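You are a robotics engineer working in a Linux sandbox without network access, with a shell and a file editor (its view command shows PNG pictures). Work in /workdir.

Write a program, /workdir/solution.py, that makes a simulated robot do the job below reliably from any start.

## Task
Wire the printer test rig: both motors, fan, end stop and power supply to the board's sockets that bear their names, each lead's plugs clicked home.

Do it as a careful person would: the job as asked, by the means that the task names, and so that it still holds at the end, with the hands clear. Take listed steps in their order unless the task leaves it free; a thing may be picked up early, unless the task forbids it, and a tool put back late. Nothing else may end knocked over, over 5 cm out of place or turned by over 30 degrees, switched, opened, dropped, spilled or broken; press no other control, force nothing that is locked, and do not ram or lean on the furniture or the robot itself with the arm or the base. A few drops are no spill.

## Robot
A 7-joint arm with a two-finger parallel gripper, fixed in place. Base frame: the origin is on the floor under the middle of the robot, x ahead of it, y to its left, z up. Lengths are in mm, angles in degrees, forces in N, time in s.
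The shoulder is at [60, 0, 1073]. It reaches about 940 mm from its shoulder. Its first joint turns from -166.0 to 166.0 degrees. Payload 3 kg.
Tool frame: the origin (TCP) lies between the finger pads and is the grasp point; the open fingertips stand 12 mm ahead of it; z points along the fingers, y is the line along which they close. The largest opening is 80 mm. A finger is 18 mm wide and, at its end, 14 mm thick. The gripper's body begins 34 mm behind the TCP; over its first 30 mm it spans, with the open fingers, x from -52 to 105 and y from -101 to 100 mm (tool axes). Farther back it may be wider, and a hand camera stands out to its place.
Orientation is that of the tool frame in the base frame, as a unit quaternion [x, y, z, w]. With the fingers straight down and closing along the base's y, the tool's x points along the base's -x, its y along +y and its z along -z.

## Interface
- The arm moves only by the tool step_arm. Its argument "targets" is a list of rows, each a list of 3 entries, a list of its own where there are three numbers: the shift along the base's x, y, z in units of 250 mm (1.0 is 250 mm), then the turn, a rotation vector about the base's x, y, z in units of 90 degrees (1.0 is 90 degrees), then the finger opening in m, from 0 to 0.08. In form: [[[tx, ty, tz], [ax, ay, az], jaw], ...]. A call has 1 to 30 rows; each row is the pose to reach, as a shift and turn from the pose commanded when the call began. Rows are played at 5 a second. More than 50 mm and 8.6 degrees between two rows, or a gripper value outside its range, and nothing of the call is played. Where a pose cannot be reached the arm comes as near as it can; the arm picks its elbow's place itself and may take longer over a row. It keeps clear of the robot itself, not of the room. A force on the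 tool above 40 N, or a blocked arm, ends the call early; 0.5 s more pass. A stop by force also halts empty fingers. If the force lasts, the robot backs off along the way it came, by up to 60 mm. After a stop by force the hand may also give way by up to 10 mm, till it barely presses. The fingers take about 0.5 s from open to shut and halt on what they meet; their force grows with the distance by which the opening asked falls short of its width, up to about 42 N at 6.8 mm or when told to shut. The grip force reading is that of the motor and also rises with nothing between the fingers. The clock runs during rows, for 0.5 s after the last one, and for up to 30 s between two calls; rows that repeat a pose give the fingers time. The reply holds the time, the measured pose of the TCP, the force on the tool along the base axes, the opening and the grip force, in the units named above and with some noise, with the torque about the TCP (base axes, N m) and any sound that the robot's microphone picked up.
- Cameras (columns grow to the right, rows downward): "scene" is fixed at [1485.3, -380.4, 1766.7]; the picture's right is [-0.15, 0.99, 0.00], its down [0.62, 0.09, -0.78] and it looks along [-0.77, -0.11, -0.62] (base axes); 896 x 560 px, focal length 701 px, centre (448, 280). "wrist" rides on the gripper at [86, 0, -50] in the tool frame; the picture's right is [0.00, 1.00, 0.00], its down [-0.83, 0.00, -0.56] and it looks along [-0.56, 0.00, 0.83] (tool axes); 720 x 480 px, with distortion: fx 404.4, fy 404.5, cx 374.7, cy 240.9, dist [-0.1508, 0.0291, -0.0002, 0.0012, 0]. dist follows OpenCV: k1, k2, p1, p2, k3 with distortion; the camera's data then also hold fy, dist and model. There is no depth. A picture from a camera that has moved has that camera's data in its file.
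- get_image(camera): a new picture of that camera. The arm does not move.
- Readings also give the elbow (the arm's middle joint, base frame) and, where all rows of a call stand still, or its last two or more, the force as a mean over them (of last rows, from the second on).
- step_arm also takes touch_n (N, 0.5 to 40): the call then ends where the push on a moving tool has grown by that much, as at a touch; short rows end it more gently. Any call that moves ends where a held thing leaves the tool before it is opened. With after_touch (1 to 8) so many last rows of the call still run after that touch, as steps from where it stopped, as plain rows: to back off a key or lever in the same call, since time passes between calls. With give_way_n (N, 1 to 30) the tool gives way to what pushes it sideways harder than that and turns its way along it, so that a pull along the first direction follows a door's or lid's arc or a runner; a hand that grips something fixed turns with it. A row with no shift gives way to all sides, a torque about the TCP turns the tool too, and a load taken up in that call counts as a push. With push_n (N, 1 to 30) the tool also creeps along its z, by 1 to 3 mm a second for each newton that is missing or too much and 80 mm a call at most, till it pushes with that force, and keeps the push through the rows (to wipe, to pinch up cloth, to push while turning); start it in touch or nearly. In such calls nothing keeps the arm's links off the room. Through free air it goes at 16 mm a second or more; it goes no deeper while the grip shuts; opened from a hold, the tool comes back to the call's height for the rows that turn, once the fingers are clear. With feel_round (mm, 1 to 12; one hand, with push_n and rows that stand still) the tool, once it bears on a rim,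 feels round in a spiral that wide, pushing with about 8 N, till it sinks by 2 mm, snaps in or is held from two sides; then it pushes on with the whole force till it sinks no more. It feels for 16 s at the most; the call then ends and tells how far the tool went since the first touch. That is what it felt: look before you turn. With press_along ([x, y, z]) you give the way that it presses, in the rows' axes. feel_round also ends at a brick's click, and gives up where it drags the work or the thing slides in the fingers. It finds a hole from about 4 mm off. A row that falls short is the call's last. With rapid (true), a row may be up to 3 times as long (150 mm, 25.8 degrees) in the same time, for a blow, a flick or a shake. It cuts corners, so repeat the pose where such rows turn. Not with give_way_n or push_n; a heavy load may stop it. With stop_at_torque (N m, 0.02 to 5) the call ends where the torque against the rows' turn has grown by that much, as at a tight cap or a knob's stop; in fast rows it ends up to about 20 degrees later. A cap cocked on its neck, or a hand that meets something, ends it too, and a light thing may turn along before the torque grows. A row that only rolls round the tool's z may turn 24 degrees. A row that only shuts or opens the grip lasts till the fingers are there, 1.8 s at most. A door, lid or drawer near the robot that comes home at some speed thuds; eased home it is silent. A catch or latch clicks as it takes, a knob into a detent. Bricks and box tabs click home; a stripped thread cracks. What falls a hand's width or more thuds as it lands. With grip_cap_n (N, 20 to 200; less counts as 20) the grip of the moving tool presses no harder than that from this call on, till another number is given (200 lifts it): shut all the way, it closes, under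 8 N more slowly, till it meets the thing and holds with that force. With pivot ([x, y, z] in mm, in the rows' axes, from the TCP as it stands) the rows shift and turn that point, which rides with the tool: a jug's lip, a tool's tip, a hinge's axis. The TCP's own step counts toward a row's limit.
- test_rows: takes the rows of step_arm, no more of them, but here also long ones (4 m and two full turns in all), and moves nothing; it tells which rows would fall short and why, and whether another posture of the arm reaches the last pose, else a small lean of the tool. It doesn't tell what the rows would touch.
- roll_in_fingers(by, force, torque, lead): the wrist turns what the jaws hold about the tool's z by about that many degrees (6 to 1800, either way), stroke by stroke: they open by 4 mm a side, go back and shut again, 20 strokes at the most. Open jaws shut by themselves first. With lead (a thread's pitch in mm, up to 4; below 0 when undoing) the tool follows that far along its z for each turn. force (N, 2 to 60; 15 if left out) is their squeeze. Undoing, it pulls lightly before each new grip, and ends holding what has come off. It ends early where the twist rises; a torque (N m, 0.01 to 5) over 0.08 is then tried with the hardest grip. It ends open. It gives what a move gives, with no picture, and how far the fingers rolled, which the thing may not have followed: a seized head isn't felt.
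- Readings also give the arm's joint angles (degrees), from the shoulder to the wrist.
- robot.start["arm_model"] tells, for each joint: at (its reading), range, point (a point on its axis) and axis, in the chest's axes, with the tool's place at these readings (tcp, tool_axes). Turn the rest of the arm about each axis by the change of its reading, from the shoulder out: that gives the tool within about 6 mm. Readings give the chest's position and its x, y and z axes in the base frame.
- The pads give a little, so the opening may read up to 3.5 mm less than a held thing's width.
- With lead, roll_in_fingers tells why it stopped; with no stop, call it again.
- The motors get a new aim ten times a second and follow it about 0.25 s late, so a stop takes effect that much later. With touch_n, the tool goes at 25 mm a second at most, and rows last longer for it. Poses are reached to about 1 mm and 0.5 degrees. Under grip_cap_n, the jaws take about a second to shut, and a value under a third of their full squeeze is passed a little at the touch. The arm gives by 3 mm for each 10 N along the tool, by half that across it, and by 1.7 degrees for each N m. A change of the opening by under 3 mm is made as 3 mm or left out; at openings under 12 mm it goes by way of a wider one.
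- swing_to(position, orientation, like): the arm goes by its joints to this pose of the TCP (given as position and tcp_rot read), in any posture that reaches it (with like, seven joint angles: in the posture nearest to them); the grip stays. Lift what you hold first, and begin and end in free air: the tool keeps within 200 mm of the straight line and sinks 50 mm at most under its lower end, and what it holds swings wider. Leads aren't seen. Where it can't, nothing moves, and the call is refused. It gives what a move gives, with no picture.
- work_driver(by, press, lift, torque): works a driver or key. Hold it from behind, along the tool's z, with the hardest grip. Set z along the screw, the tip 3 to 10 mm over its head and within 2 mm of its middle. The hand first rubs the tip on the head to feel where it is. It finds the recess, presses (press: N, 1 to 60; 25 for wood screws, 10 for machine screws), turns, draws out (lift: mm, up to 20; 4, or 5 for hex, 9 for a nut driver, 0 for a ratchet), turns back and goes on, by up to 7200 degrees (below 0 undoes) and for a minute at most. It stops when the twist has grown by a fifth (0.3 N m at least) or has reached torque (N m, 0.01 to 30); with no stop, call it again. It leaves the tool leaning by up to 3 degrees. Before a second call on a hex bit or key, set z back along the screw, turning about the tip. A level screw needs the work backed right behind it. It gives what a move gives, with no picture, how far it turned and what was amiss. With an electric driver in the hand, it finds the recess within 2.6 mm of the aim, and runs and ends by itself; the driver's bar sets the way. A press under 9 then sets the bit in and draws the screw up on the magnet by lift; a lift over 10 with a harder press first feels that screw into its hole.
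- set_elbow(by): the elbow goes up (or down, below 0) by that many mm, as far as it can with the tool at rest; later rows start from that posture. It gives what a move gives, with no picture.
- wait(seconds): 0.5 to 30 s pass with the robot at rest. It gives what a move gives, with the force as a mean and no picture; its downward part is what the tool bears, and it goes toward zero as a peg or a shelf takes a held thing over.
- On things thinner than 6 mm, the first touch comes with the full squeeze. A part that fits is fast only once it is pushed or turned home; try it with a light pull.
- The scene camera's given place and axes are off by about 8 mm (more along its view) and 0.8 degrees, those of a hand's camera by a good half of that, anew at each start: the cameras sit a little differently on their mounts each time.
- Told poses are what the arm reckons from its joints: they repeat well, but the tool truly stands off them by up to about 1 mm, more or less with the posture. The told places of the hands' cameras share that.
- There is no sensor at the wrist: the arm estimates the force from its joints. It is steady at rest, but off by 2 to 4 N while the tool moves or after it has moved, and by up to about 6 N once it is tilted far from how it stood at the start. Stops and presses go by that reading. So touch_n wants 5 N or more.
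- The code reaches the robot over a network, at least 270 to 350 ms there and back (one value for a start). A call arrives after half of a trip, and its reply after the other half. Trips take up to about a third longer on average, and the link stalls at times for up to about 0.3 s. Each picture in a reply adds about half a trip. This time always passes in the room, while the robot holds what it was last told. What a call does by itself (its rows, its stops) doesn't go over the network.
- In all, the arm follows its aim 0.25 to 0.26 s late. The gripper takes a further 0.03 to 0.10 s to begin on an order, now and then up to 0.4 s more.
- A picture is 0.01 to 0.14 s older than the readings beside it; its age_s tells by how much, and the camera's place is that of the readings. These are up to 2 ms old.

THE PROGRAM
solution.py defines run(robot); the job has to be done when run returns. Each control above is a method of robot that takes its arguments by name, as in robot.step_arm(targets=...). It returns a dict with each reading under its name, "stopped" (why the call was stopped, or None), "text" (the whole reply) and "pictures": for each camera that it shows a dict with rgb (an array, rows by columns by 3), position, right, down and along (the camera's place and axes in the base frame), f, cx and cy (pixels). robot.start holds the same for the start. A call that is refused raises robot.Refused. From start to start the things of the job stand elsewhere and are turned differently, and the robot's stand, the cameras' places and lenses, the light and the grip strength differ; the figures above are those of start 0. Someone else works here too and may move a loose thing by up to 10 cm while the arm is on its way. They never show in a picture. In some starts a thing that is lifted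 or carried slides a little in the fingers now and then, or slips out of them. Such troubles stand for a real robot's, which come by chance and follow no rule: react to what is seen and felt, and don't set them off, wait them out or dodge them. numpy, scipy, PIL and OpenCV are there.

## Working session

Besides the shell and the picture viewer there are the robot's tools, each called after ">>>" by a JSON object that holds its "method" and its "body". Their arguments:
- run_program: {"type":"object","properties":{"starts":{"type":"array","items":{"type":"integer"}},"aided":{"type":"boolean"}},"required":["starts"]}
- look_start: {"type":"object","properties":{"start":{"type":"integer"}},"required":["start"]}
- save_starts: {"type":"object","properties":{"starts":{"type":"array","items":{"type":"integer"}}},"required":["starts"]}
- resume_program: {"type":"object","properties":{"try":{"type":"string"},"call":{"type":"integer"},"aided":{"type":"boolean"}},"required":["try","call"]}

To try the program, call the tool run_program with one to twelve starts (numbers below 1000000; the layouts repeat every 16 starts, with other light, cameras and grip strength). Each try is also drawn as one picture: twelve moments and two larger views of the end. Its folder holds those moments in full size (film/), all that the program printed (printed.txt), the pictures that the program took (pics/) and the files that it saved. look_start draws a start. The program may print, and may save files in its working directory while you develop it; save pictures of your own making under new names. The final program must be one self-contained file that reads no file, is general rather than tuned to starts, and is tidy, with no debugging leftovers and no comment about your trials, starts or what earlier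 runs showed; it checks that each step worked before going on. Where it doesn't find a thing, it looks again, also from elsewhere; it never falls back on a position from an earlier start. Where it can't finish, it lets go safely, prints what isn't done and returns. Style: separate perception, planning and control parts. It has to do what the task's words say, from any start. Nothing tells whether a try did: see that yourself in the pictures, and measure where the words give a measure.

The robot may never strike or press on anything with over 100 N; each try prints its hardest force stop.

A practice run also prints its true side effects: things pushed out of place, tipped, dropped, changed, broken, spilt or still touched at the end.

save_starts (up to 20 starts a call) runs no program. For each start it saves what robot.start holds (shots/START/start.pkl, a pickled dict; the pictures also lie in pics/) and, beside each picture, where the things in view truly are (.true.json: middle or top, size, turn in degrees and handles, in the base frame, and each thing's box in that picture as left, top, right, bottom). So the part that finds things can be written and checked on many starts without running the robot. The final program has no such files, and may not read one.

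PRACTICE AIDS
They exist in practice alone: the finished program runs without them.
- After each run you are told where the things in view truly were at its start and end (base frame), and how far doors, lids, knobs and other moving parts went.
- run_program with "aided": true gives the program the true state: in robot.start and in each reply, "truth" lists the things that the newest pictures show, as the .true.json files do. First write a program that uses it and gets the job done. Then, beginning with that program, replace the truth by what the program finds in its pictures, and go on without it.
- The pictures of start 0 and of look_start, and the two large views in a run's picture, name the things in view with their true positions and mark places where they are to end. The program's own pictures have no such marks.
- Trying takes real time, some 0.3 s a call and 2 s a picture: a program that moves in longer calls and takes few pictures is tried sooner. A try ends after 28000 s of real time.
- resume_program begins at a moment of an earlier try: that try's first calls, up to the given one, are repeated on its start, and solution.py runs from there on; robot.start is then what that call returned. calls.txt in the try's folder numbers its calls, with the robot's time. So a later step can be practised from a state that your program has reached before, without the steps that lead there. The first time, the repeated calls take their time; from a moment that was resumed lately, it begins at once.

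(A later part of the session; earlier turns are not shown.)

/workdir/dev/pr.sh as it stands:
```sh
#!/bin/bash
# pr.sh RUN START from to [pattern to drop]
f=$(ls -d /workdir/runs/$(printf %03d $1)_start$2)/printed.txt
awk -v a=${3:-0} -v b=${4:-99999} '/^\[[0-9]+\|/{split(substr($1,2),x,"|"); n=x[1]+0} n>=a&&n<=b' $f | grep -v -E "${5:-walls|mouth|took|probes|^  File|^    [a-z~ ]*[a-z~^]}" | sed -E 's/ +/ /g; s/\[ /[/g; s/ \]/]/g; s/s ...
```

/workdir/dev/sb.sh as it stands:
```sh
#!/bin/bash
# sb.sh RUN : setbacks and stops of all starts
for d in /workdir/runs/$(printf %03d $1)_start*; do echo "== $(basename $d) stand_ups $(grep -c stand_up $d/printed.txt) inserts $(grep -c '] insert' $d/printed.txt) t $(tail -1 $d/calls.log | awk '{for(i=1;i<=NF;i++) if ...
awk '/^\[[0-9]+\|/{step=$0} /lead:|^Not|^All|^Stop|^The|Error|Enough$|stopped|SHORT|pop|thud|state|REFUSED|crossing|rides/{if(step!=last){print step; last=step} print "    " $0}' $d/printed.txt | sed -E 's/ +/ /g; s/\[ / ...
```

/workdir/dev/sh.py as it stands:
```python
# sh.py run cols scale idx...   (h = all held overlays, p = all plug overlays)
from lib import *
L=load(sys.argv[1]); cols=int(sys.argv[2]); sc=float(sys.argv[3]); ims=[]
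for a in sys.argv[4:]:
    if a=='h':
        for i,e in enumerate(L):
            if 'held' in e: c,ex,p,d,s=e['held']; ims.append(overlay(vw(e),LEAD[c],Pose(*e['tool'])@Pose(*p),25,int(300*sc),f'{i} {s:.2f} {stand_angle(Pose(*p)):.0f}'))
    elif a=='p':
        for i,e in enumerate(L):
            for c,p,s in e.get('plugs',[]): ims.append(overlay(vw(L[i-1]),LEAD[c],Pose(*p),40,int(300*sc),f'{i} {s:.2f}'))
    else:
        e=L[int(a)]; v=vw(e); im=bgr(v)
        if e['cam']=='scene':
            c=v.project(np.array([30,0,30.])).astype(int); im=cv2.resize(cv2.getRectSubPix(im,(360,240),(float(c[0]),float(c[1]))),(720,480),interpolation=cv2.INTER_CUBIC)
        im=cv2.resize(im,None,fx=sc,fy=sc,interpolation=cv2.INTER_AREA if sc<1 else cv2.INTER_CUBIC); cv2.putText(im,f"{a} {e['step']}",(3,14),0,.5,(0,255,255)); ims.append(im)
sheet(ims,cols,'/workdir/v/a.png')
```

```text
                                                                                                                                                                                                                                                                                                                                                                                                                                                                                                                                                                                                                                                                                                                                                                                                                                                                                                                                                                                                                                                                                                                                                                                                                                                                                                                                                                                                                                                                                                                                                                      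                                                                                                                                                                                                                                                                                                                                                                                                                                                                                                                                                                                                                                                                                                                                                                                                                                                                                                                                                                                                                            .

start 466: the program ran to its end; ended at 1014 s after 548 calls; force stops 0; side effects: none; picture: runs/078_start466/film.png
truly, at the start (base frame, mm): green motor lead middle [703.0, 289.0, 883.0]; green plug middle [645.0, 339.0, 885.0], turned -113.0 degrees; green plug middle [626.0, 295.0, 885.0], turned -113.0 degrees; red fan lead middle [780.0, 237.0, 883.0]; red plug middle [714.0, 276.0, 886.0], turned -103.0 degrees; red plug middle [704.0, 229.0, 885.0], turned -102.0 degrees; yellow power lead middle [755.0, -280.0, 884.0]; yellow plug middle [686.0, -241.0, 885.0], turned -104.0 degrees; yellow plug middle [681.0, -293.0, 886.0], turned -101.0 degrees; white switch lead middle [718.0, -339.0, 883.0]; white plug middle [641.0, -335.0, 885.0], turned -76.0 degrees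; white plug middle [653.0, -381.0, 885.0], turned -76.0 degrees; blue motor lead middle [729.0, -425.0, 883.0]; blue plug middle [652.0, -421.0, 885.0], turned -75.0 degrees; blue plug middle [665.0, -467.0, 885.0], turned -75.0 degrees
truly, at the end (base frame, mm): green motor lead middle [682.0, -13.0, 942.0]; green plug middle [696.0, -43.0, 950.0], turned -90.0 degrees; green plug middle [614.0, 27.0, 915.0], turned -90.0 degrees; red fan lead middle [667.0, -47.0, 956.0]; red plug middle [677.0, -109.0, 914.0], turned -90.0 degrees; red plug middle [613.0, -5.0, 915.0], turned -91.0 degrees; yellow power lead middle [600.0, 95.0, 971.0]; yellow plug middle [613.0, 61.0, 915.0], turned -90.0 degrees; yellow plug middle [632.0, 128.0, 940.0], turned 90.0 degrees; white switch lead middle [636.0, -70.0, 938.0]; white plug middle [613.0, -37.0, 915.0], turned -90.0 degrees; white plug middle [612.0, -132.0, 914.0], turned 90.0 degrees; blue motor lead middle [665.0, -22.0, 958.0]; blue plug middle [696.0, 37.0, 950.0], turned -91.0 degrees; blue plug middle [613.0, -71.0, 915.0], turned 90.0 degrees; frame corner screw middle [820.0, -128.0, 902.0], turned to 0.0 degrees (shut 0.0, open 1440.0)
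truly, parts that move: frame corner screw turns from 0 (shut) to 1440 (open) degrees: 0 at the start, 0 to 0 on the way, 0 at the end
                                                                                                                                                                                                                                                                                                                                                                                                                                                                                                                                                                                                                                                                                                                                                                                                                                                                                                                                                                                                                                                                                                                                                                                                                                                                                                                                                                                                                                                                                                                                                                                                                                                                                                                                                                                                                                                                                                                                                                                                                                                                                                                                                                                                                                                                                                                                                         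                                                                                                                                                                                                                                         .

start 467: the program ran to its end; ended at 1426 s after 748 calls; force stops 0; side effects: none; picture: runs/078_start467/film.png
truly, at the start (base frame, mm): green motor lead middle [831.0, 220.0, 883.0]; green plug middle [758.0, 245.0, 885.0], turned -91.0 degrees; green plug middle [757.0, 197.0, 885.0], turned -91.0 degrees; red fan lead middle [721.0, 156.0, 883.0]; red plug middle [646.0, 174.0, 885.0], turned -85.0 degrees; red plug middle [650.0, 126.0, 885.0], turned -85.0 degrees; yellow power lead middle [747.0, -349.0, 883.0]; yellow plug middle [675.0, -318.0, 885.0], turned -97.0 degrees; yellow plug middle [673.0, -366.0, 885.0], turned -96.0 degrees; white switch lead middle [805.0, -394.0, 884.0]; white plug middle [728.0, -386.0, 886.0], turned -78.0 degrees; white plug middle [738.0, -434.0, 885.0], turned -76.0 degrees; blue motor lead middle [689.0, -555.0, 883.0]; blue plug middle [616.0, -533.0, 885.0], turned -89.0 degrees; blue plug middle [617.0, -581.0, 885.0], turned -89.0 degrees
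truly, at the end (base frame, mm): green motor lead middle [725.0, -107.0, 956.0]; green plug middle [663.0, -73.0, 915.0], turned -90.0 degrees; green plug middle [746.0, -143.0, 950.0], turned 90.0 degrees; red fan lead middle [699.0, -175.0, 937.0]; red plug middle [725.0, -209.0, 914.0], turned -90.0 degrees; red plug middle [664.0, -105.0, 915.0], turned 90.0 degrees; yellow power lead middle [658.0, -10.0, 976.0]; yellow plug middle [664.0, -39.0, 915.0], turned -90.0 degrees; yellow plug middle [682.0, 28.0, 940.0], turned 90.0 degrees; white switch lead middle [680.0, -195.0, 977.0]; white plug middle [664.0, -138.0, 915.0], turned -90.0 degrees; white plug middle [661.0, -233.0, 914.0], turned 90.0 degrees; blue motor lead middle [713.0, -123.0, 959.0]; blue plug middle [746.0, -63.0, 950.0], turned -91.0 degrees; blue plug middle [664.0, -172.0, 915.0], turned 90.0 degrees; frame corner screw middle [870.0, -228.0, 902.0], turned to 0.0 degrees (shut 0.0, open 1440.0)
truly, parts that move: frame corner screw turns from 0 (shut) to 1440 (open) degrees: 0 at the start, 0 to 0 on the way, 0 at the end
                                                                                                                                                                                                                                                                                                                                                                                                                                                                                                                                                                                                                                                                                                                                                                                                                                                                                                                                                                                                                                                                                                                                                                                                                                                                                                                       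                                                                                                                                                                                                                                                                                                                                                                                                                                                                                                                                                                                                                                                                                                                                                                                                                                                                                                                                                                                                                                                                                                                                                                                                                                                                           .

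start 468: the program ran to its end; ended at 1122 s after 618 calls; force stops 0; side effects: none; picture: runs/078_start468/film.png
truly, at the start (base frame, mm): green motor lead middle [614.0, 295.0, 883.0]; green plug middle [559.0, 349.0, 885.0], turned -117.0 degrees; green plug middle [538.0, 307.0, 885.0], turned -117.0 degrees; red fan lead middle [613.0, 216.0, 883.0]; red plug middle [547.0, 255.0, 885.0], turned -103.0 degrees; red plug middle [536.0, 208.0, 885.0], turned -103.0 degrees; yellow power lead middle [556.0, -276.0, 883.0]; yellow plug middle [481.0, -259.0, 885.0], turned -85.0 degrees; yellow plug middle [485.0, -306.0, 885.0], turned -85.0 degrees; white switch lead middle [629.0, -308.0, 883.0]; white plug middle [553.0, -319.0, 885.0], turned -64.0 degrees; white plug middle [573.0, -362.0, 885.0], turned -64.0 degrees; blue motor lead middle [630.0, -462.0, 883.0]; blue plug middle [570.0, -415.0, 885.0], turned -110.0 degrees; blue plug middle [553.0, -460.0, 885.0], turned -110.0 degrees; frame corner screw middle [720.0, -128.0, 902.0], turned to 0.0 degrees (shut 0.0, open 1440.0)
truly, at the end (base frame, mm): green motor lead middle [581.0, 4.0, 953.0]; green plug middle [597.0, -43.0, 950.0], turned -90.0 degrees; green plug middle [513.0, 28.0, 915.0], turned -90.0 degrees; red fan lead middle [568.0, -44.0, 948.0]; red plug middle [576.0, -109.0, 914.0], turned -90.0 degrees; red plug middle [513.0, -5.0, 915.0], turned -91.0 degrees; yellow power lead middle [505.0, 93.0, 973.0]; yellow plug middle [513.0, 61.0, 914.0], turned -90.0 degrees; yellow plug middle [533.0, 128.0, 940.0], turned 90.0 degrees; white switch lead middle [544.0, -93.0, 971.0]; white plug middle [513.0, -38.0, 915.0], turned -90.0 degrees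; white plug middle [512.0, -133.0, 914.0], turned -90.0 degrees; blue motor lead middle [565.0, -15.0, 952.0]; blue plug middle [596.0, 37.0, 950.0], turned -90.0 degrees; blue plug middle [513.0, -72.0, 915.0], turned 90.0 degrees; frame corner screw middle [720.0, -128.0, 902.0], turned to 0.0 degrees (shut 0.0, open 1440.0)
truly, parts that move: frame corner screw turns from 0 (shut) to 1440 (open) degrees: 0 at the start, 0 to 0 on the way, 0 at the end
                                                                                                                                                                                                                                                                                                                                                                                                                                                                                                                                                                                                                                                                                                                                                                                                                                                                                                                                                                                                                                                                                                                                                                                                                                                                                                                                                                                                                                                                                                                                                                                                                                                                                                                                                                                                                                                                                                                                                                                                               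                                                                                                                                                                                                                                                                                                                                                                                                                                                                                                                                                                                   .

start 469: the program ran to its end; ended at 1064 s after 575 calls; force stops 0; side effects: none; picture: runs/078_start469/film.png
truly, at the start (base frame, mm): green motor lead middle [585.0, 229.0, 883.0]; green plug middle [513.0, 255.0, 885.0], turned -92.0 degrees; green plug middle [511.0, 208.0, 885.0], turned -92.0 degrees; red fan lead middle [559.0, 139.0, 883.0]; red plug middle [489.0, 170.0, 885.0], turned -95.0 degrees; red plug middle [484.0, 122.0, 885.0], turned -95.0 degrees; yellow power lead middle [543.0, -319.0, 883.0]; yellow plug middle [468.0, -337.0, 885.0], turned -58.0 degrees; yellow plug middle [494.0, -378.0, 885.0], turned -58.0 degrees; white switch lead middle [655.0, -448.0, 883.0]; white plug middle [604.0, -391.0, 885.0], turned -120.0 degrees; white plug middle [580.0, -432.0, 885.0], turned -120.0 degrees; blue motor lead middle [698.0, -512.0, 883.0]; blue plug middle [621.0, -525.0, 885.0], turned -64.0 degrees; blue plug middle [642.0, -560.0, 885.0], turned -68.0 degrees
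truly, at the end (base frame, mm): green motor lead middle [583.0, -103.0, 948.0]; green plug middle [596.0, -143.0, 950.0], turned -90.0 degrees; green plug middle [514.0, -73.0, 915.0], turned -89.0 degrees; red fan lead middle [565.0, -144.0, 956.0]; red plug middle [576.0, -209.0, 914.0], turned -90.0 degrees; red plug middle [513.0, -105.0, 915.0], turned -90.0 degrees; yellow power lead middle [509.0, -13.0, 973.0]; yellow plug middle [514.0, -39.0, 915.0], turned -90.0 degrees; yellow plug middle [532.0, 28.0, 939.0], turned 90.0 degrees; white switch lead middle [532.0, -195.0, 976.0]; white plug middle [513.0, -138.0, 915.0], turned -90.0 degrees; white plug middle [512.0, -233.0, 914.0], turned 90.0 degrees; blue motor lead middle [564.0, -123.0, 959.0]; blue plug middle [596.0, -63.0, 950.0], turned -90.0 degrees; blue plug middle [513.0, -172.0, 915.0], turned 90.0 degrees; frame corner screw middle [720.0, -228.0, 902.0], turned to 0.0 degrees (shut 0.0, open 1440.0)
truly, parts that move: frame corner screw turns from 0 (shut) to 1440 (open) degrees: 0 at the start, 0 to 0 on the way, 0 at the end
                                                                                                                                                                                                                                                                                                                                                                                                                                                                                                                                                                                                                                                                                                                                                                                                                                                                                                                                                                                                                                                                                                                                                                                                                                                                                                                     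                                                                                                                                                                                                                                                                                                                                                                                                                                                                                                                                                                                                                                                                                                                                                                                                                                                                                                                                                                                                                                                                                                                                                                                                                                                                             .

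start 470: the program ran to its end; ended at 1133 s after 588 calls; force stops 0; side effects: none; picture: runs/078_start470/film.png
truly, at the start (base frame, mm): green motor lead middle [641.0, 248.0, 883.0]; green plug middle [568.0, 272.0, 885.0], turned -90.0 degrees; green plug middle [568.0, 224.0, 885.0], turned -90.0 degrees; red fan lead middle [795.0, 140.0, 882.0]; red plug middle [727.0, 163.0, 885.0], turned -86.0 degrees; red plug middle [731.0, 115.0, 885.0], turned -86.0 degrees; yellow power lead middle [789.0, -379.0, 883.0]; yellow plug middle [733.0, -326.0, 885.0], turned -115.0 degrees; yellow plug middle [712.0, -370.0, 885.0], turned -115.0 degrees; white switch lead middle [679.0, -442.0, 883.0]; white plug middle [604.0, -427.0, 885.0], turned -83.0 degrees; white plug middle [609.0, -475.0, 885.0], turned -84.0 degrees; blue motor lead middle [753.0, -484.0, 883.0]; blue plug middle [676.0, -488.0, 885.0], turned -68.0 degrees; blue plug middle [694.0, -533.0, 885.0], turned -69.0 degrees
truly, at the end (base frame, mm): green motor lead middle [681.0, -96.0, 953.0]; green plug middle [696.0, -143.0, 950.0], turned -89.0 degrees; green plug middle [613.0, -73.0, 915.0], turned -90.0 degrees; red fan lead middle [670.0, -161.0, 947.0]; red plug middle [675.0, -209.0, 914.0], turned -89.0 degrees; red plug middle [613.0, -105.0, 915.0], turned -90.0 degrees; yellow power lead middle [608.0, -13.0, 973.0]; yellow plug middle [614.0, -39.0, 915.0], turned -90.0 degrees; yellow plug middle [632.0, 28.0, 940.0], turned 90.0 degrees; white switch lead middle [635.0, -178.0, 940.0]; white plug middle [613.0, -138.0, 915.0], turned -90.0 degrees; white plug middle [612.0, -233.0, 914.0], turned 91.0 degrees; blue motor lead middle [665.0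, -122.0, 958.0]; blue plug middle [696.0, -63.0, 950.0], turned -91.0 degrees; blue plug middle [613.0, -171.0, 915.0], turned 91.0 degrees; frame corner screw middle [820.0, -228.0, 902.0], turned to 0.0 degrees (shut 0.0, open 1440.0)
truly, parts that move: frame corner screw turns from 0 (shut) to 1440 (open) degrees: 0 at the start, 0 to 0 on the way, 0 at the end
                                                                                                                                                                                                                                                                                                                                                                                                                                                                                                                                                                                                                                                                                                                                                                                                                                                                                                                                                                                                                                                                                                                                                                                                                                                                                                                                                                                                                                                                                                                                                                                                                                                                                                                                                                                                                                                                                                                                                                                                                                                                                                           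                                                                                                                                                                                                                                                                                                                                                                                                                                                                                       .

start 471: the program ran to its end; ended at 1443 s after 773 calls; force stops 0; side effects: none; picture: runs/078_start471/film.png
truly, at the start (base frame, mm): green motor lead middle [779.0, 258.0, 883.0]; green plug middle [723.0, 311.0, 885.0], turned -116.0 degrees; green plug middle [702.0, 268.0, 885.0], turned -116.0 degrees; red fan lead middle [654.0, 221.0, 883.0]; red plug middle [583.0, 251.0, 885.0], turned -95.0 degrees; red plug middle [580.0, 203.0, 885.0], turned -95.0 degrees; yellow power lead middle [749.0, -300.0, 883.0]; yellow plug middle [673.0, -292.0, 885.0], turned -78.0 degrees; yellow plug middle [683.0, -339.0, 885.0], turned -78.0 degrees; white switch lead middle [660.0, -448.0, 883.0]; white plug middle [597.0, -405.0, 885.0], turned -108.0 degrees; white plug middle [584.0, -450.0, 885.0], turned -105.0 degrees; blue motor lead middle [686.0, -512.0, 883.0]; blue plug middle [612.0, -509.0, 885.0], turned -74.0 degrees; blue plug middle [619.0, -548.0, 885.0], turned -78.0 degrees
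truly, at the end (base frame, mm): green motor lead middle [681.0, -50.0, 951.0]; green plug middle [696.0, -93.0, 950.0], turned -90.0 degrees; green plug middle [613.0, -22.0, 915.0], turned -90.0 degrees; red fan lead middle [665.0, -93.0, 949.0]; red plug middle [675.0, -159.0, 914.0], turned -89.0 degrees; red plug middle [613.0, -55.0, 915.0], turned -90.0 degrees; yellow power lead middle [606.0, 38.0, 973.0]; yellow plug middle [613.0, 11.0, 915.0], turned -90.0 degrees; yellow plug middle [632.0, 78.0, 940.0], turned 90.0 degrees; white switch lead middle [636.0, -123.0, 937.0]; white plug middle [613.0, -88.0, 915.0], turned -89.0 degrees; white plug middle [612.0, -183.0, 914.0], turned 90.0 degrees; blue motor lead middle [657.0, -72.0, 949.0]; blue plug middle [613.0, -121.0, 915.0], turned 90.0 degrees; blue plug middle [696.0, -14.0, 950.0], turned -91.0 degrees; frame corner screw middle [820.0, -178.0, 902.0], turned to 0.0 degrees (shut 0.0, open 1440.0)
truly, parts that move: frame corner screw turns from 0 (shut) to 1440 (open) degrees: 0 at the start, 0 to 0 on the way, 0 at the end; spares case latch slides from 0 (shut) to 26 (open) mm: 0 at the start, 0 to 0 on the way, 0 at the end
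                                                                                                                                                                                                                                                                                                                                                                                                                                                                                                                                                                                                                                                                                                                                                                                                                                                                                                                                                                                                                                                                                                                                                                                                                                                                                                                                                                                                                                                                                                                                                                                                                                                                                                                                                                                                                                                                                                                                                                                                                                                                                                                                                                                                                                                                                                                                                                                                                                                                                                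                                                                                                  .

start 472: the program ran to its end; ended at 1437 s after 735 calls; force stops 0; side effects: none; picture: runs/078_start472/film.png
truly, at the start (base frame, mm): green motor lead middle [737.0, 262.0, 883.0]; green plug middle [664.0, 238.0, 885.0], turned -54.0 degrees; green plug middle [692.0, 199.0, 885.0], turned -54.0 degrees; red fan lead middle [653.0, 131.0, 883.0]; red plug middle [587.0, 169.0, 885.0], turned -102.0 degrees; red plug middle [577.0, 123.0, 885.0], turned -102.0 degrees; yellow power lead middle [637.0, -337.0, 883.0]; yellow plug middle [562.0, -318.0, 885.0], turned -87.0 degrees; yellow plug middle [565.0, -366.0, 885.0], turned -87.0 degrees; white switch lead middle [591.0, -422.0, 883.0]; white plug middle [515.0, -415.0, 885.0], turned -77.0 degrees; white plug middle [526.0, -462.0, 885.0], turned -77.0 degrees; blue motor lead middle [639.0, -550.0, 883.0]; blue plug middle [571.0, -515.0, 885.0], turned -99.0 degrees; blue plug middle [563.0, -563.0, 885.0], turned -99.0 degrees
truly, at the end (base frame, mm): green motor lead middle [630.0, -99.0, 952.0]; green plug middle [646.0, -143.0, 950.0], turned -89.0 degrees; green plug middle [563.0, -73.0, 915.0], turned -91.0 degrees; red fan lead middle [616.0, -143.0, 954.0]; red plug middle [625.0, -209.0, 914.0], turned -90.0 degrees; red plug middle [563.0, -105.0, 915.0], turned -91.0 degrees; yellow power lead middle [570.0, -3.0, 959.0]; yellow plug middle [563.0, -38.0, 915.0], turned -90.0 degrees; yellow plug middle [583.0, 28.0, 940.0], turned 90.0 degrees; white switch lead middle [603.0, -193.0, 964.0]; white plug middle [565.0, -137.0, 916.0], turned -90.0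 degrees; white plug middle [564.0, -233.0, 914.0], turned -90.0 degrees; blue motor lead middle [617.0, -122.0, 956.0]; blue plug middle [646.0, -63.0, 950.0], turned -91.0 degrees; blue plug middle [564.0, -171.0, 915.0], turned 90.0 degrees; frame corner screw middle [770.0, -228.0, 902.0], turned to 0.0 degrees (shut 0.0, open 1440.0)
truly, parts that move: frame corner screw turns from 0 (shut) to 1440 (open) degrees: 0 at the start, 0 to 0 on the way, 0 at the end
                                                                                                                                                                                                                                                                                                                                                                                                                                                                                                                                                                                                                                                                                                                                                                                                                                                                                                                                                                                                                                                                                                                                                                                                                                                                                                                                                                                                                                                                                                                                                                                                                                                                                                                                                                                                                                                                                                                                                                                                    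                                                                                                                                                                                                                                                                                                                                                                                                                                                                                                                                                                                              .
```

```bash
cd /workdir; cp -r src dev/src_078; dev/sb.sh 78 22 | cut -c1-110
```

```text
== 078_start444 stand_ups 13 inserts 10 t 1053.8
[554|1046] check yellow 
 All ten plugs have clicked home.
== 078_start448 stand_ups 13 inserts 10 t 1073.5
[10|17] pick green board Y MOTOR
 crossing 76 [39.8 263.2 2.5]
 crossing 152 [53.3 260. 2.5]
[555|1060] check yellow 
 All ten plugs have clicked home.
== 078_start463 stand_ups 15 inserts 10 t 1058.9
[569|1051] check yellow 
 All ten plugs have clicked home.
== 078_start464 stand_ups 16 inserts 14 t 1999.8
[10|17] pick green board Y MOTOR
 crossing 86 [39.3 262.6 2.5]
 crossing 174 [51.3 259.4 2.5]
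[199|377] stand_up blue board X MOTOR
 [202] [0.1 -54.2 48.6] F [-1.6 2. 1.] w 10.4 25.0 STOP4 the force on the tool cha
[256|485] stand_up red board FAN
 [258] [55.9 157.4 61.9] F [-0.2 2.3 2.2] w 10.2 25.3 STOP4 the force on the tool cha
[284|549] insert red board FAN
 fan lead: the plug did not click home
[357|704] insert red board FAN
 fan lead: the plug did not click home
[395|780] stand_up red board FAN
 fan lead: its other plug does not hang free
[412|813] put_down red 
 #83 rides [array([-19.3, 292.9, 111.6]), array([35.4, 312.7, 9.2])]
 #84 rides [array([11.2, 285.2, 131.6]), array([36.1, 317.8, 10.3])]
 #85 rides [array([12.6, 281. , 136.6]), array([39.7, 319.9, 11.3])]
[444|868] pinch_cord red 
 [453] [-39.8 204.7 164.9] F [-0. 3.4 0.2] w 80.0 0.1 thud
 [455] [28.3 173.9 165.9] F [-0.9 1.3 0.5] w 80.0 0.0 thud, thud
 fan lead: the cord can not be pinched where it lies
[460|892] pick red board FAN
== 078_start465 stand_ups 12 inserts 13 t 1302.4
[10|16] pick green board Y MOTOR
 [21] [92.2 290.2 14.7] F [-0.6 2.2 3.7] w 16.6 23.5 STOP1 the force on the tool pas
[173|319] pick blue board X MOTOR
 X motor lead: the plug is not in the hand
[357|650] stand_up red FAN
 [368] [63.1 -93.7 62.6] F [-0.5 -0.7 2.] w 0.0 14.5 STOP4 the held thing left the t
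 fan lead: STOP4 the held thing left the t
[372|680] pick red FAN
 fan lead: no plug can be gripped where it lies
[388|715] unplug red board FAN
 [393] [-3.9 -0.3 67.6] F [-1. -1.8 3.3] w 15.3 30.6 pop
[694|1295] check yellow 
 All ten plugs have clicked home.
== 078_start466 stand_ups 12 inserts 10 t 1013.8
[10|16] pick green board Y MOTOR
 crossing 117 [131.8 270.6 2.5]
 crossing 131 [134.4 277.2 2.5]
[540|1005] check yellow 
 All ten plugs have clicked home.
== 078_start467 stand_ups 19 inserts 11 t 1425.2
[287|546] stand_up red FAN
 fan lead: the plug can not be stood up as it is held
[307|595] stand_up red FAN
 fan lead: the plug can not be stood up as it is held
[327|638] stand_up red FAN
 fan lead: the plug can not be stood up as it is held
[334|651] unplug red board FAN
 [340] [-3.4 -0.4 67.2] F [-2.6 0.5 -1.5] w 15.3 30.8 pop
 fan lead: its other plug does not hang free
[361|708] pick red FAN
 fan lead: the fingers did not close squarely on the plug
[444|875] stand_up red board FAN
 [447] [0.3 -104.4 38.3] F [0.5 1.8 1.1] w 16.1 29.7 STOP4 the force on the tool cha
[740|1418] check yellow 
 All ten plugs have clicked home.
== 078_start468 stand_ups 15 inserts 10 t 1121.8
[191|341] stand_up blue board X MOTOR
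 [192] [71.6 110.9 125.4] F [-0.4 -0.6 0.3] w 0.0 18.4 STOP2 the held thing left the t
 X motor lead: STOP2 the held thing left the t
[383|693] put_down yellow 
 [384] [-28.7 -252.8 150.2] F [0.3 -0.7 0.6] w 0.0 18.8 STOP4 the held thing left the t
 power lead: STOP4 the held thing left the t
[465|846] pick white END STOP
 [477] [50.6 -209.8 45.4] F [0.6 0.4 0.3] w 0.0 18.4 STOP2 the held thing left the t
 end stop lead: STOP2 the held thing left the t
[610|1114] check yellow 
 All ten plugs have clicked home.
== 078_start469 stand_ups 14 inserts 10 t 1063.0
[567|1055] check yellow 
 All ten plugs have clicked home.
== 078_start470 stand_ups 13 inserts 10 t 1131.8
[106|208] pick blue X MOTOR
 X motor lead: the plug is not in the hand
[580|1124] check yellow 
 All ten plugs have clicked home.
== 078_start471 stand_ups 14 inserts 11 t 1442.8
[190|356] stand_up blue board X MOTOR
 [192] [63.6 -89.2 61.7] F [0.8 1.6 0.4] w 0.0 10.7 STOP1 the held thing left the t
 X motor lead: the plug is not in the hand
[197|367] pick blue board X MOTOR
 X motor lead: no plug can be gripped where it lies
[205|380] unplug blue X MOTOR
 [210] [79.6 42. 102.3] F [1.3 0.7 0.9] w 15.2 29.6 pop
 X motor lead: its other plug does not hang free
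[215|402] put_down blue 
 #45 rides [array([59.9, -494.1, 17.3]), array([60.5, -515.5, 9.8])]
[237|442] pick blue board X MOTOR
 X motor lead: no loose plug was found
[361|664] pick blue X MOTOR
 X motor lead: the fingers did not close squarely on the plug
[765|1434] check yellow 
 All ten plugs have clicked home.
== 078_start472 stand_ups 17 inserts 13 t 1436.4
[232|443] pick red board FAN
 [250] [17.5 227.8 43.7] F [0.9 -0.8 1.3] w 0.0 20.0 STOP2 the held thing left the t
 fan lead: STOP2 the held thing left the t
[629|1216] stand_up yellow POWER SUPPLY
 power lead: the plug can not be stood up as it is held
[727|1428] check yellow 
 All ten plugs have clicked home.
```

```bash
cd /workdir; dev/pr.sh 78 464 230 460 | cut -c1-160 | head -90
```

```text
[241|460] stand_up red board FAN
 wall ([56.0, 164.0, 41.0], 42, 6.0, 23)
 swing 0/6/12/25 0/8/16/25 1/10/19/25 4/9/18/20 8/7/13/20 12/5/10/21 15/4/7/20 18/3/8/20 20/3/7/20 22/3/9/20 23/3/9/20
 #49 held [-9.4 12.5] 15 sc 0.52@15 0.30@92 w 10 exp [-7.6 9.9] 3 true [-9.5 11.7] [9, 9]
[256|485] stand_up red board FAN
 wall ([56.0, 164.0, 41.0], 17, 6.0, 4)
 [258] [55.9 157.4 61.9] F [-0.2 2.3 2.2] w 10.2 25.3 STOP4 the force on the tool cha
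 swing 2/3/7/25 4/2/8/25
 #50 held [-12.7 12.9] -6 sc 0.61@-6 0.61@3 w 10 exp [-11.1 11.5] 3 true [-11.3 10.8] [9, 9]
 #51 hanging [37.8 37.9 0.]
[268|519] insert red board FAN
 #52 held [-14.5 14.7] -4 sc 0.63 w 10 exp [-12.7 12.9] -6 true [-12.7 10.9] [-6, -6]
 #53 held [-15.9 15.2] -7 sc 0.67 w 10 exp [-14.5 14.7] -4 true [-12.2 11.4] [-4, -4]
[277|535] insert red board FAN
 #54 held [-15.8 15.5] -3 sc 0.59 w 10 exp [-15.9 15.2] -7 true [-12.4 11.5] [-7, -7]
 #55 held [-15.9 15.2] -7 sc 0.69 w 10 exp [-15.8 15.5] -3 true [-12.3 10.8] [-3, -3]
[284|549] insert red board FAN
 #56 held [-15.7 15.5] -3 sc 0.55 w 10 exp [-15.9 15.2] -7 true [-11.9 10.8] [-6, -6]
 #57 held [-15.7 15.] -6 sc 0.59 w 10 exp [-15.7 15.5] -3 true [-11.9 10.8] [-3, -3]
fan lead: the plug did not click home
[292|565] put_down red 
 #58 hanging [-53.2 5.2 0.]
[308|597] pick red board FAN
 #62 plug [49.1 298. 5.4] dir 28 dip -2 roll 2 sc 0.86 err [0.2 -1.2 -0.7] 2
 #62 plug [-1.9 269.7 12.] dir -115 dip 33 roll 75 sc 0.78 err [0.5 0.5 -2.5] 40
 grasp [-152.5 -0. 0.] [46.5 296.6 13.] open 29 w 16.0 cost 2.0 others 132
 grasp [55.4 -0. -8.] [-1.5 272.5 19.8] open 25 w 11.0 cost 6.5 others 448
 #64 held [3.1 7.5] 52 sc 0.65 w 10 exp [2.4 8.4] 47 true [4.1 6.8] [9, -13]
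[321|620] stand_up red board FAN
 wall ([56.0, 164.0, 41.0], 41, 6.0, 13)
 swing 0/6/14/26 2/7/15/26 5/6/11/26 7/6/12/26 9/7/13/25 11/8/16/25 13/7/17/26
 #65 held [-5. 9.7] 3 sc 0.77@3 0.47@75 w 10 exp [-1.8 8.1] 3 true [-3.5 7.3] [9, 9]
 #66 hanging [26.2 47.3 0.]
[338|661] insert red board FAN
 #67 held [-5.3 9.] 10 sc 0.41@10 0.35@10 0.30@50 0.52@89 w 10 exp [-5. 9.7] 3 true [-4.4 8.1] [3, 3]
[341|664] stand_up red board FAN
 wall ([0.0, 10.0, 25.0], 13, 6.0, 2)
 swing 0/6/16/27 1/7/16/27 2/7/16/27
 #68 held [-8.9 10.8] -9 sc 0.74@-9 0.72@-9 w 10 exp [-6.2 8.7] 3 true [-5.3 6.8] [9, 9]
[349|683] insert red board FAN
 #69 held [-8.9 11.] -10 sc 0.60 w 10 exp [-8.9 10.8] -9 true [-5.9 6.8] [-9, -9]
 #70 held [-9.1 11.2] -9 sc 0.78 w 10 exp [-8.9 11.] -10 true [-6.2 7.2] [-10, -10]
[357|704] insert red board FAN
 #71 held [-8.9 11.] -10 sc 0.58 w 10 exp [-9.1 11.2] -9 true [-5.7 7.2] [-10, -10]
 #72 held [-9.3 11.3] -9 sc 0.78 w 10 exp [-8.9 11.] -10 true [-5.4 7.2] [-10, -10]
fan lead: the plug did not click home
[365|721] put_down red 
 #73 hanging [-40.4 28. 0.]
[381|753] pick red board FAN
 #77 plug [67. 278. 5.8] dir -1 dip -1 roll 0 sc 0.90 err [-1.3 -0.2 -0.3] 179
 #77 plug [-8.7 259.5 10.2] dir 120 dip -13 roll 88 sc 0.89 err [0.2 -1.1 -0.8] 86
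 grasp [179.3 -0. 0.] [64. 278.1 13.] open 28 w 16.0 cost 1.8 others 52
 grasp [-70.2 -10. 0.] [-6.8 256. 15.7] open 26 w 11.0 cost 7.2 others 480
 #79 held [3. 6.] 92 sc 0.76 w 15 exp [3.2 7.6] 90 true [2. 5.8] [89, 91]
[395|780] stand_up red board FAN
 wall ([56.0, 164.0, 41.0], 42, 5.0, 20)
 swing 2/4/14/29 2/7/17/28 2/10/22/28 5/10/21/20 9/8/17/22 12/7/16/20 16/5/13/21 19/5/10/21 20/3/9/20
 #80 held [-5.8 10.7] 23 sc 0.76@23 0.30@92 w 15 exp [-2.6 7.3] 15 true [-6.5 9.5] [19, 23]
 #81 hanging None
fan lead: its other plug does not hang free
[412|813] put_down red 
 #82 hanging None
 #83 rides [array([-19.3, 292.9, 111.6]), array([35.4, 312.7, 9.2])]
 #84 rides [array([11.2, 285.2, 131.6]), array([36.1, 317.8, 10.3])]
 #85 rides [array([12.6, 281. , 136.6]), array([39.7, 319.9, 11.3])]
[438|860] draw_clear red 
 #88 none; truth [array([-88.4, 207.9, 140.6]), array([-43.5, 219.4, 12.4])]
[444|868] pinch_cord red 
 [453] [-39.8 204.7 164.9] F [-0. 3.4 0.2] w 80.0 0.1 thud
 [455] [28.3 173.9 165.9] F [-0.9 1.3 0.5] w 80.0 0.0 thud, thud
 #94 none; truth [array([-211.9, 249.7, -872.9]), array([-219.6, 266.7, -869.8])]
 pinch 0 26411 None
fan lead: the cord can not be pinched where it lies
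[460|892] pick red board FAN
 #97 none; truth [array([-211.9, 249.7, -872.9]), array([-219.6, 266.7, -869.8])]
 #100 none; truth [array([-211.9, 249.7, -872.9]), array([-219.6, 266.7, -869.8])]
 #103 none; truth [array([-211.9, 249.7, -872.9]), array([-219.6, 266.7, -869.8])]
 #106 none; truth [array([-211.9, 249.7, -872.9]), array([-219.6, 266.7, -869.8])]
 #109 none; truth [array([-211.9, 249.7, -872.9]), array([-219.6, 266.7, -869.8])]
 #112 none; truth [array([-211.9, 249.7, -872.9]), array([-219.6, 266.7, -869.8])]
 #115 none; truth [array([-211.9, 249.7, -872.9]), array([-219.6, 266.7, -869.8])]
 #118 none; truth [array([-211.9, 249.7, -872.9]), array([-219.6, 266.7, -869.8])]
fan lead: no loose plug was found
```

```bash
cd /workdir/dev; python3 sh.py 078.464 4 0.5 77 79 80 81 82 83 84 85 86 88 69 53; grep -h probes /workdir/runs/078_start464/printed.txt | sed -n 4,14p; for r in 076 077 078; do cat /workdir/runs/${r}_*/printed.txt | grep probes | grep -c None;  cat /workdir/runs/${r}_*/printed.txt | grep -c probes; done; cat /workdir/runs/07[678]_*/printed.txt | grep -B2 'probes.*None' | grep -v mouth | grep -v '^--' | cut -c1-130 | head -60
```

```text
   probes [5.9, 6.8, 6.4] -> [0. 0.] hand [90.1 28.2 -0. ]
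   probes [4.1, 3.8, 3.9, 3.5] -> None hand [-89.9  -4.4   0.3]
   probes [3.2] -> None hand [-89.9  -3.4   0.2]
   probes [3.1] -> None hand [-89.9  -3.3   0.2]
   probes [3.3] -> None hand [-89.8  -9.9  -0. ]
   probes [3.3] -> None hand [-89.8  -9.6  -0. ]
   probes [6.1, 6.3, 7.4] -> [1. 0.] hand [ 0.  20.4  0.2]
   probes [6.4, 6.5, 7.6] -> [ 1. -0.] hand [-0.2 17.3  0.3]
   probes [7.5, 7.5, 6.8] -> [-2.  0.] hand [-0.1 13.   0. ]
   probes [7.1, 7.4, 7.2, 7.2, 7.3, 7.5, 7.5, 7.2, 5.9] -> [-1.5 -1.6] hand [-0.4 21.2 -0. ]
4
146
4
148
5
131
   #40 held [-2.8  6.9] 26 sc 0.41@26 0.45@12 0.42@64 0.40@78 w 10 exp [-2.3  6.2] 24 true [-1.   4.4] [23, 25]
   probes [3.9, 2.6] -> None hand [89.6 26.3  0.3]
   #42 held [-2.7  7. ] 28 sc 0.41@28 0.42@-13 0.42@57 0.44@76 w 10 exp [-2.9  7.1] 27 true [-0.9  3.7] [27, 28]
   probes [4.1, 2.4] -> None hand [89.6 28.   0.3]
   #62 held [-11.7  12.6] -39 sc 0.54 w 10 exp [-12.3  13. ] -39 true [-12.4   9.7] [-34, -43]
   probes [3.1] -> None hand [-89.8 -39.    0.2]
   #15 held [-13.3  15.9] -30 sc 0.66 w 15 exp [-12.6   9.8] -3 true [-9.9  7.5] [4, -10]
   probes [2.6] -> None hand [ -0.2 -30.4  -0.1]
   #65 held [-1.1  7.3] 26 sc 0.59 w 15 exp [-5.9  9.6] 26 true [-6.5  9.6] [27, 25]
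   probes [7.2, 7.2, 6.9, 2.6] -> None hand [-0.1 25.8 -0.1]
   #212 held [-4.   9.3] 3 sc 0.30@3 0.30@10 0.30@50 0.30@90 w 9 exp [-4.   9.3] 3 true [-17.7  10.7] [0, 6]
   probes [3.5] -> None hand [-90.2   3.    0.1]
   #214 held [-4.   9.3] 3 sc 0.30@3 0.30@10 0.30@50 0.30@90 w 9 exp [-4.   9.3] 3 true [-17.8  10.7] [1, 5]
   probes [3.7, 3.2] -> None hand [-90.2   3.    0.1]
   #96 held [-3.5  9. ] 14 sc 0.74 w 15 exp [-3.5  9. ] 18 true [-3.3 10.1] [21, 15]
   probes [8.4, 8.5, 8.3, 8.2, 8.1, 8.2, 8.0, 8.2, 8.1, 8.3, 8.0] -> None hand [-0.2 13.7 -0.1]
   #52 held [-14.5  14.7] -4 sc 0.63 w 10 exp [-12.7  12.9] -6 true [-12.7  10.9] [-6, -6]
   probes [4.1, 3.8, 3.9, 3.5] -> None hand [-89.9  -4.4   0.3]
   #54 held [-15.8  15.5] -3 sc 0.59 w 10 exp [-15.9  15.2] -7 true [-12.4  11.5] [-7, -7]
   probes [3.2] -> None hand [-89.9  -3.4   0.2]
   #56 held [-15.7  15.5] -3 sc 0.55 w 10 exp [-15.9  15.2] -7 true [-11.9  10.8] [-6, -6]
   probes [3.1] -> None hand [-89.9  -3.3   0.2]
   #69 held [-8.9 11. ] -10 sc 0.60 w 10 exp [-8.9 10.8] -9 true [-5.9  6.8] [-9, -9]
   probes [3.3] -> None hand [-89.8  -9.9  -0. ]
   #71 held [-8.9 11. ] -10 sc 0.58 w 10 exp [-9.1 11.2] -9 true [-5.7  7.2] [-10, -10]
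   probes [3.3] -> None hand [-89.8  -9.6  -0. ]
```

View /workdir/v/a.png

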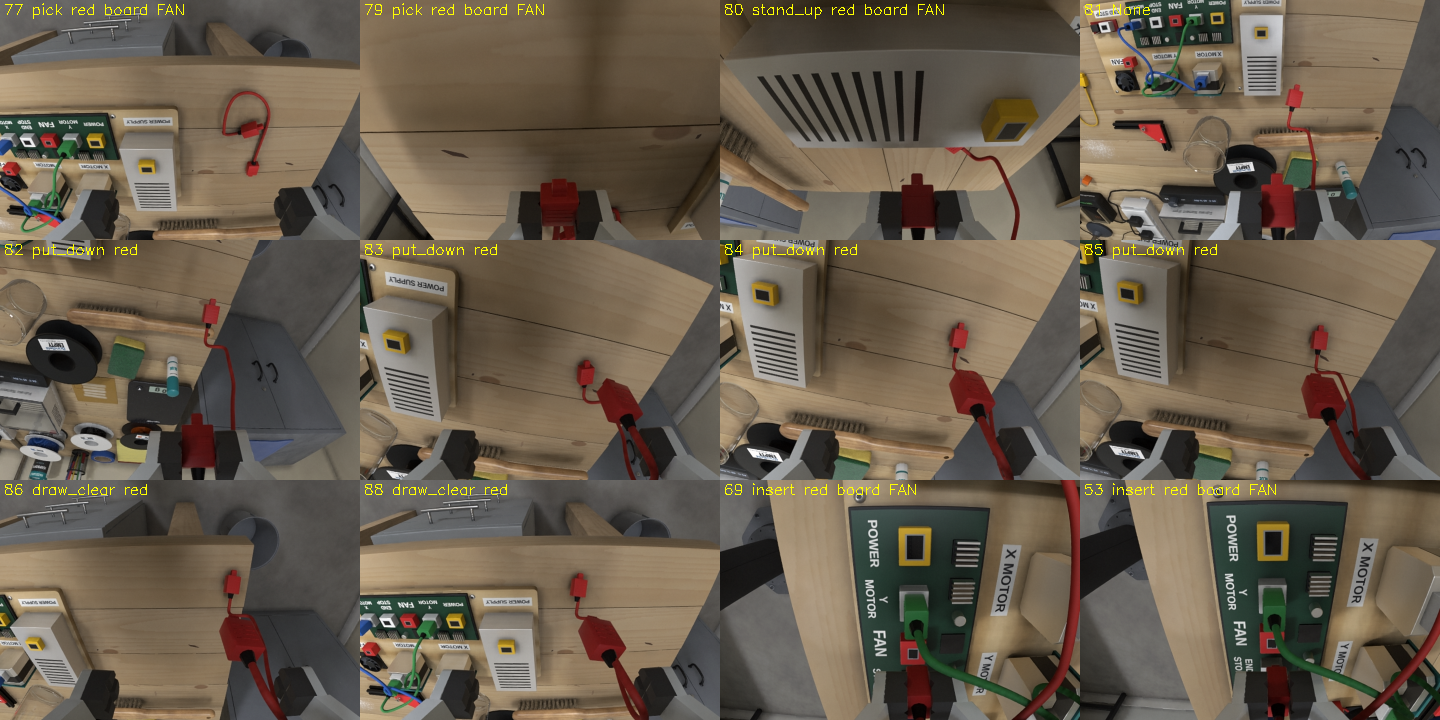

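```bash
cd /workdir; awk '($1>=412 && $1<=440)' runs/078_start464/calls.log | cut -c1-130; cat dev/x20.py; grep -n "def rides" -A14 src/*.py; grep -h "rides" runs/0[67]*/printed.txt | wc -l; grep -l "rides" runs/0[67]*/printed.txt; for f in $(grep -l "rides" runs/0[67]*/printed.txt); do echo $f $(grep rides $f | awk '{print $1}'); done
```

```text
412 None 813.3 2  [ 49.9 145.  319.4] [ 0.2 -0.1 -0.1] F [ 0.4  2.7 -1.3] 15.3 25.5 [-40.  18.  16.  76.  -5.  87.  21.] | 
413 put_down red  814.5 1  [ 49.9 145.  319.4] [ 0.2 -0.1 -0.1] F [ 0.4  2.6 -1.1] 15.3 25.3 [-40.  18.  16.  76.  -5.  87.  21.] 
414 put_down red  817.5 11  [ 93.6 287.5 304.3] [13.7 11.6  2.8] F [-0.8  2.4 -0. ] 15.3 25.1 [-30.  31.  19.  62. -11.  76.  18.]
416 put_down red  823.9 23  [-14.8 260.1  55.4] [ 14.4 -30.1   0.2] F [1.5 3.  0.4] 15.3 25.4 [-30.  46.  18.  71.  -4.  94.  18.]
417 put_down red  824.9 1  [-15.  260.   55.4] [ 14.4 -30.1   0.2] F [1.1 3.4 0.3] 15.3 25.3 [-30.  46.  18.  71.  -4.  95.  18.] 
418 put_down red  827.1 6 8 [-14.6 260.1  25. ] [ 14.4 -30.1   0.2] F [1.5 3.5 0.2] 15.3 24.7 [-31.  48.  20.  72.  -6.  92.  18.]
419 put_down red  828.1 1  [-15.  258.9  24.1] [ 14.4 -30.1   0.2] F [0.5 4.2 0.1] 15.3 25.6 [-31.  48.  20.  72.  -6.  91.  18.] 
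420 put_down red  829.6 2  [-14.9 259.   24.1] [ 14.4 -30.1   0.2] F [0.4 4.2 0.2] 31.3 0.1 [-31.  48.  20.  72.  -6.  91.  18.] |
421 put_down red  831.1 3  [ -3.  262.7  46.5] [ 14.4 -30.1   0.2] F [ 1.7  1.7 -0.9] 31.3 0.1 [-30.  49.  19.  66.  -6.  96.  18.
422 put_down red  832.2 1  [ -2.7 262.3  70.7] [ 14.4 -30.1   0.2] F [ 1.   3.  -1.2] 31.3 0.1 [-30.  48.  19.  64.  -6.  99.  18.
423 put_down red  834.1 5  [ -2.3 262.5  79.2] [14.3  0.1 -0.2] F [-0.4  3.3 -1. ] 80.0 0.1 [-33.  25.  19. 102. -10.  54.  21.] |
424 put_down red  836.0 5  [ -2.2 262.5  79.2] [14.5 -0.  25. ] F [-0.4  2.3  0.4] 80.0 0.0 [-49.  26.  31. 107.  16.  47.  -1.] |
425 put_down red  838.5 8  [ -2.5 262.2  79.5] [ 14.2  -0.3 -25. ] F [-0.   1.8  0. ] 80.0 0.1 [-20.  30.  12.  93. -31.  71.  36.
426 put_down red  840.3 5  [ -2.  262.5  80.1] [14.4 -0.2 -0.1] F [-0.7  2.1 -0.9] 80.0 0.0 [-33.  26.  19. 102. -10.  54.  21.] |
427 put_down red  841.6 2  [ -2.8 262.9 136.9] [14.4 -0.2 -0.1] F [-0.5  2.  -2. ] 80.0 0.1 [-33.  22.  19.  99.  -8.  61.  20.] |
429 put_down red  843.9 4  [ 32.1 262.1  99.1] [14.4 -0.2 -0.1] F [ 0.9  2.5 -0.8] 80.0 0.0 [-34.  30.  20.  93. -11.  60.  20.] |
430 put_down red  846.6 9  [ 32.5 262.6  99.6] [ 14.1  -0.1 -48.2] F [1.2 2.6 1. ] 80.0 0.0 [ -9.  42.   5.  74. -45.  91.  37.] |
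431 put_down red  849.3 9  [ 32.3 262.1 100. ] [14.7  0.1  0. ] F [-0.5  3.1 -0.6] 80.0 0.1 [-33.  29.  18.  93. -10.  59.  19.] |
432 put_down red  850.6 2  [ 31.8 262.6 157.2] [14.7  0.1  0. ] F [ 0.1  2.4 -1.3] 80.0 0.2 [-34.  26.  21.  89. -10.  66.  19.] |
434 put_down red  852.9 4  [ 32.2 262.5 104.3] [14.7  0.1 -0.1] F [ 0.2  2.2 -0.3] 80.0 0.1 [-34.  29.  19.  93. -11.  60.  20.] |
435 put_down red  855.6 9  [ 32.1 262.3 104.4] [ 14.3   0.1 -55.1] F [1.  2.2 0.8] 80.0 0.0 [ -6.  45.   3.  71. -49.  95.  37.] |
436 put_down red  858.3 9  [ 32.6 262.3 104.7] [14.5  0.1 -0.2] F [-0.9  3.3 -0.7] 80.0 0.1 [-34.  29.  20.  92. -11.  60.  20.] |
437 put_down red  859.5 2  [ 31.7 262.1 162.9] [14.5  0.1 -0.2] F [ 0.1  3.2 -0.7] 80.0 0.0 [-34.  26.  20.  88. -10.  67.  19.] |
439 draw_clear red  864.0 6  [-74.7 334.3 166.1] [-0.  -0.2  0.2] F [ 0.4  2.1 -0.9] 80.0 0.2 [-26.  16.  21. 102.  -6.  63.  42.]
MAXSET=5
def _run(robot):
    job=resumed(robot,'073_start1006',11,'green'); arm=job.arm
    job.lanes[job.lead]=329.5; job.tangles[job.lead]=1
    job.let_go()
    job.wire(job.lead)
src/b2_plugs.py:237:def rides(view, lead):
src/b2_plugs.py-238-    """Whether a plug of the lead looks too big to be down on the bench, so that it must hang from the hand."""
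src/b2_plugs.py-239-    return len(blobs(view, lead.colour, 6, LOOKALIKES[lead.colour], least=800, most=6000)) > 0
src/b2_plugs.py-240-
src/b2_plugs.py-241-
src/b2_plugs.py-242-def lead_points(views, lead, block):
src/b2_plugs.py-243-    """The points in a block that the views, or all but one in six of them, show in the lead's colour."""
src/b2_plugs.py-244-    points = np.stack(np.meshgrid(*(np.arange(lo, hi, 2.0) for lo, hi in block.T)), -1).reshape(-1, 3)
src/b2_plugs.py-245-    spare = np.full(len(points), len(views) // 6)
src/b2_plugs.py-246-    for view in views:
src/b2_plugs.py-247-        spare -= view.sample(cv2.dilate(view.colour(lead.colour), np.ones((2, 2))) * view.free, points) < 0.6
src/b2_plugs.py-248-        points, spare = points[spare >= 0], spare[spare >= 0]
src/b2_plugs.py-249-    for view in views:
src/b2_plugs.py-250-        spare -= ends_on_lookalike(view.pose.p, points - view.pose.p, lead.colour)
src/b2_plugs.py-251-    return points[(spare >= 0) & np.all([box_distance(points, part) > 1 for part in PARTS.values()], 0)]
22
runs/070_start403/printed.txt
runs/074_start1006/printed.txt
runs/076_start437/printed.txt
runs/077_start444/printed.txt
runs/077_start449/printed.txt
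runs/078_start464/printed.txt
runs/078_start471/printed.txt
runs/070_start403/printed.txt #0
runs/074_start1006/printed.txt #7 #8 #9 #15 #16 #17 #23 #24 #25
runs/076_start437/printed.txt #51 #52 #53
runs/077_start444/printed.txt #276 #277 #278
runs/077_start449/printed.txt #85 #86
runs/078_start464/printed.txt #83 #84 #85
runs/078_start471/printed.txt #45
```

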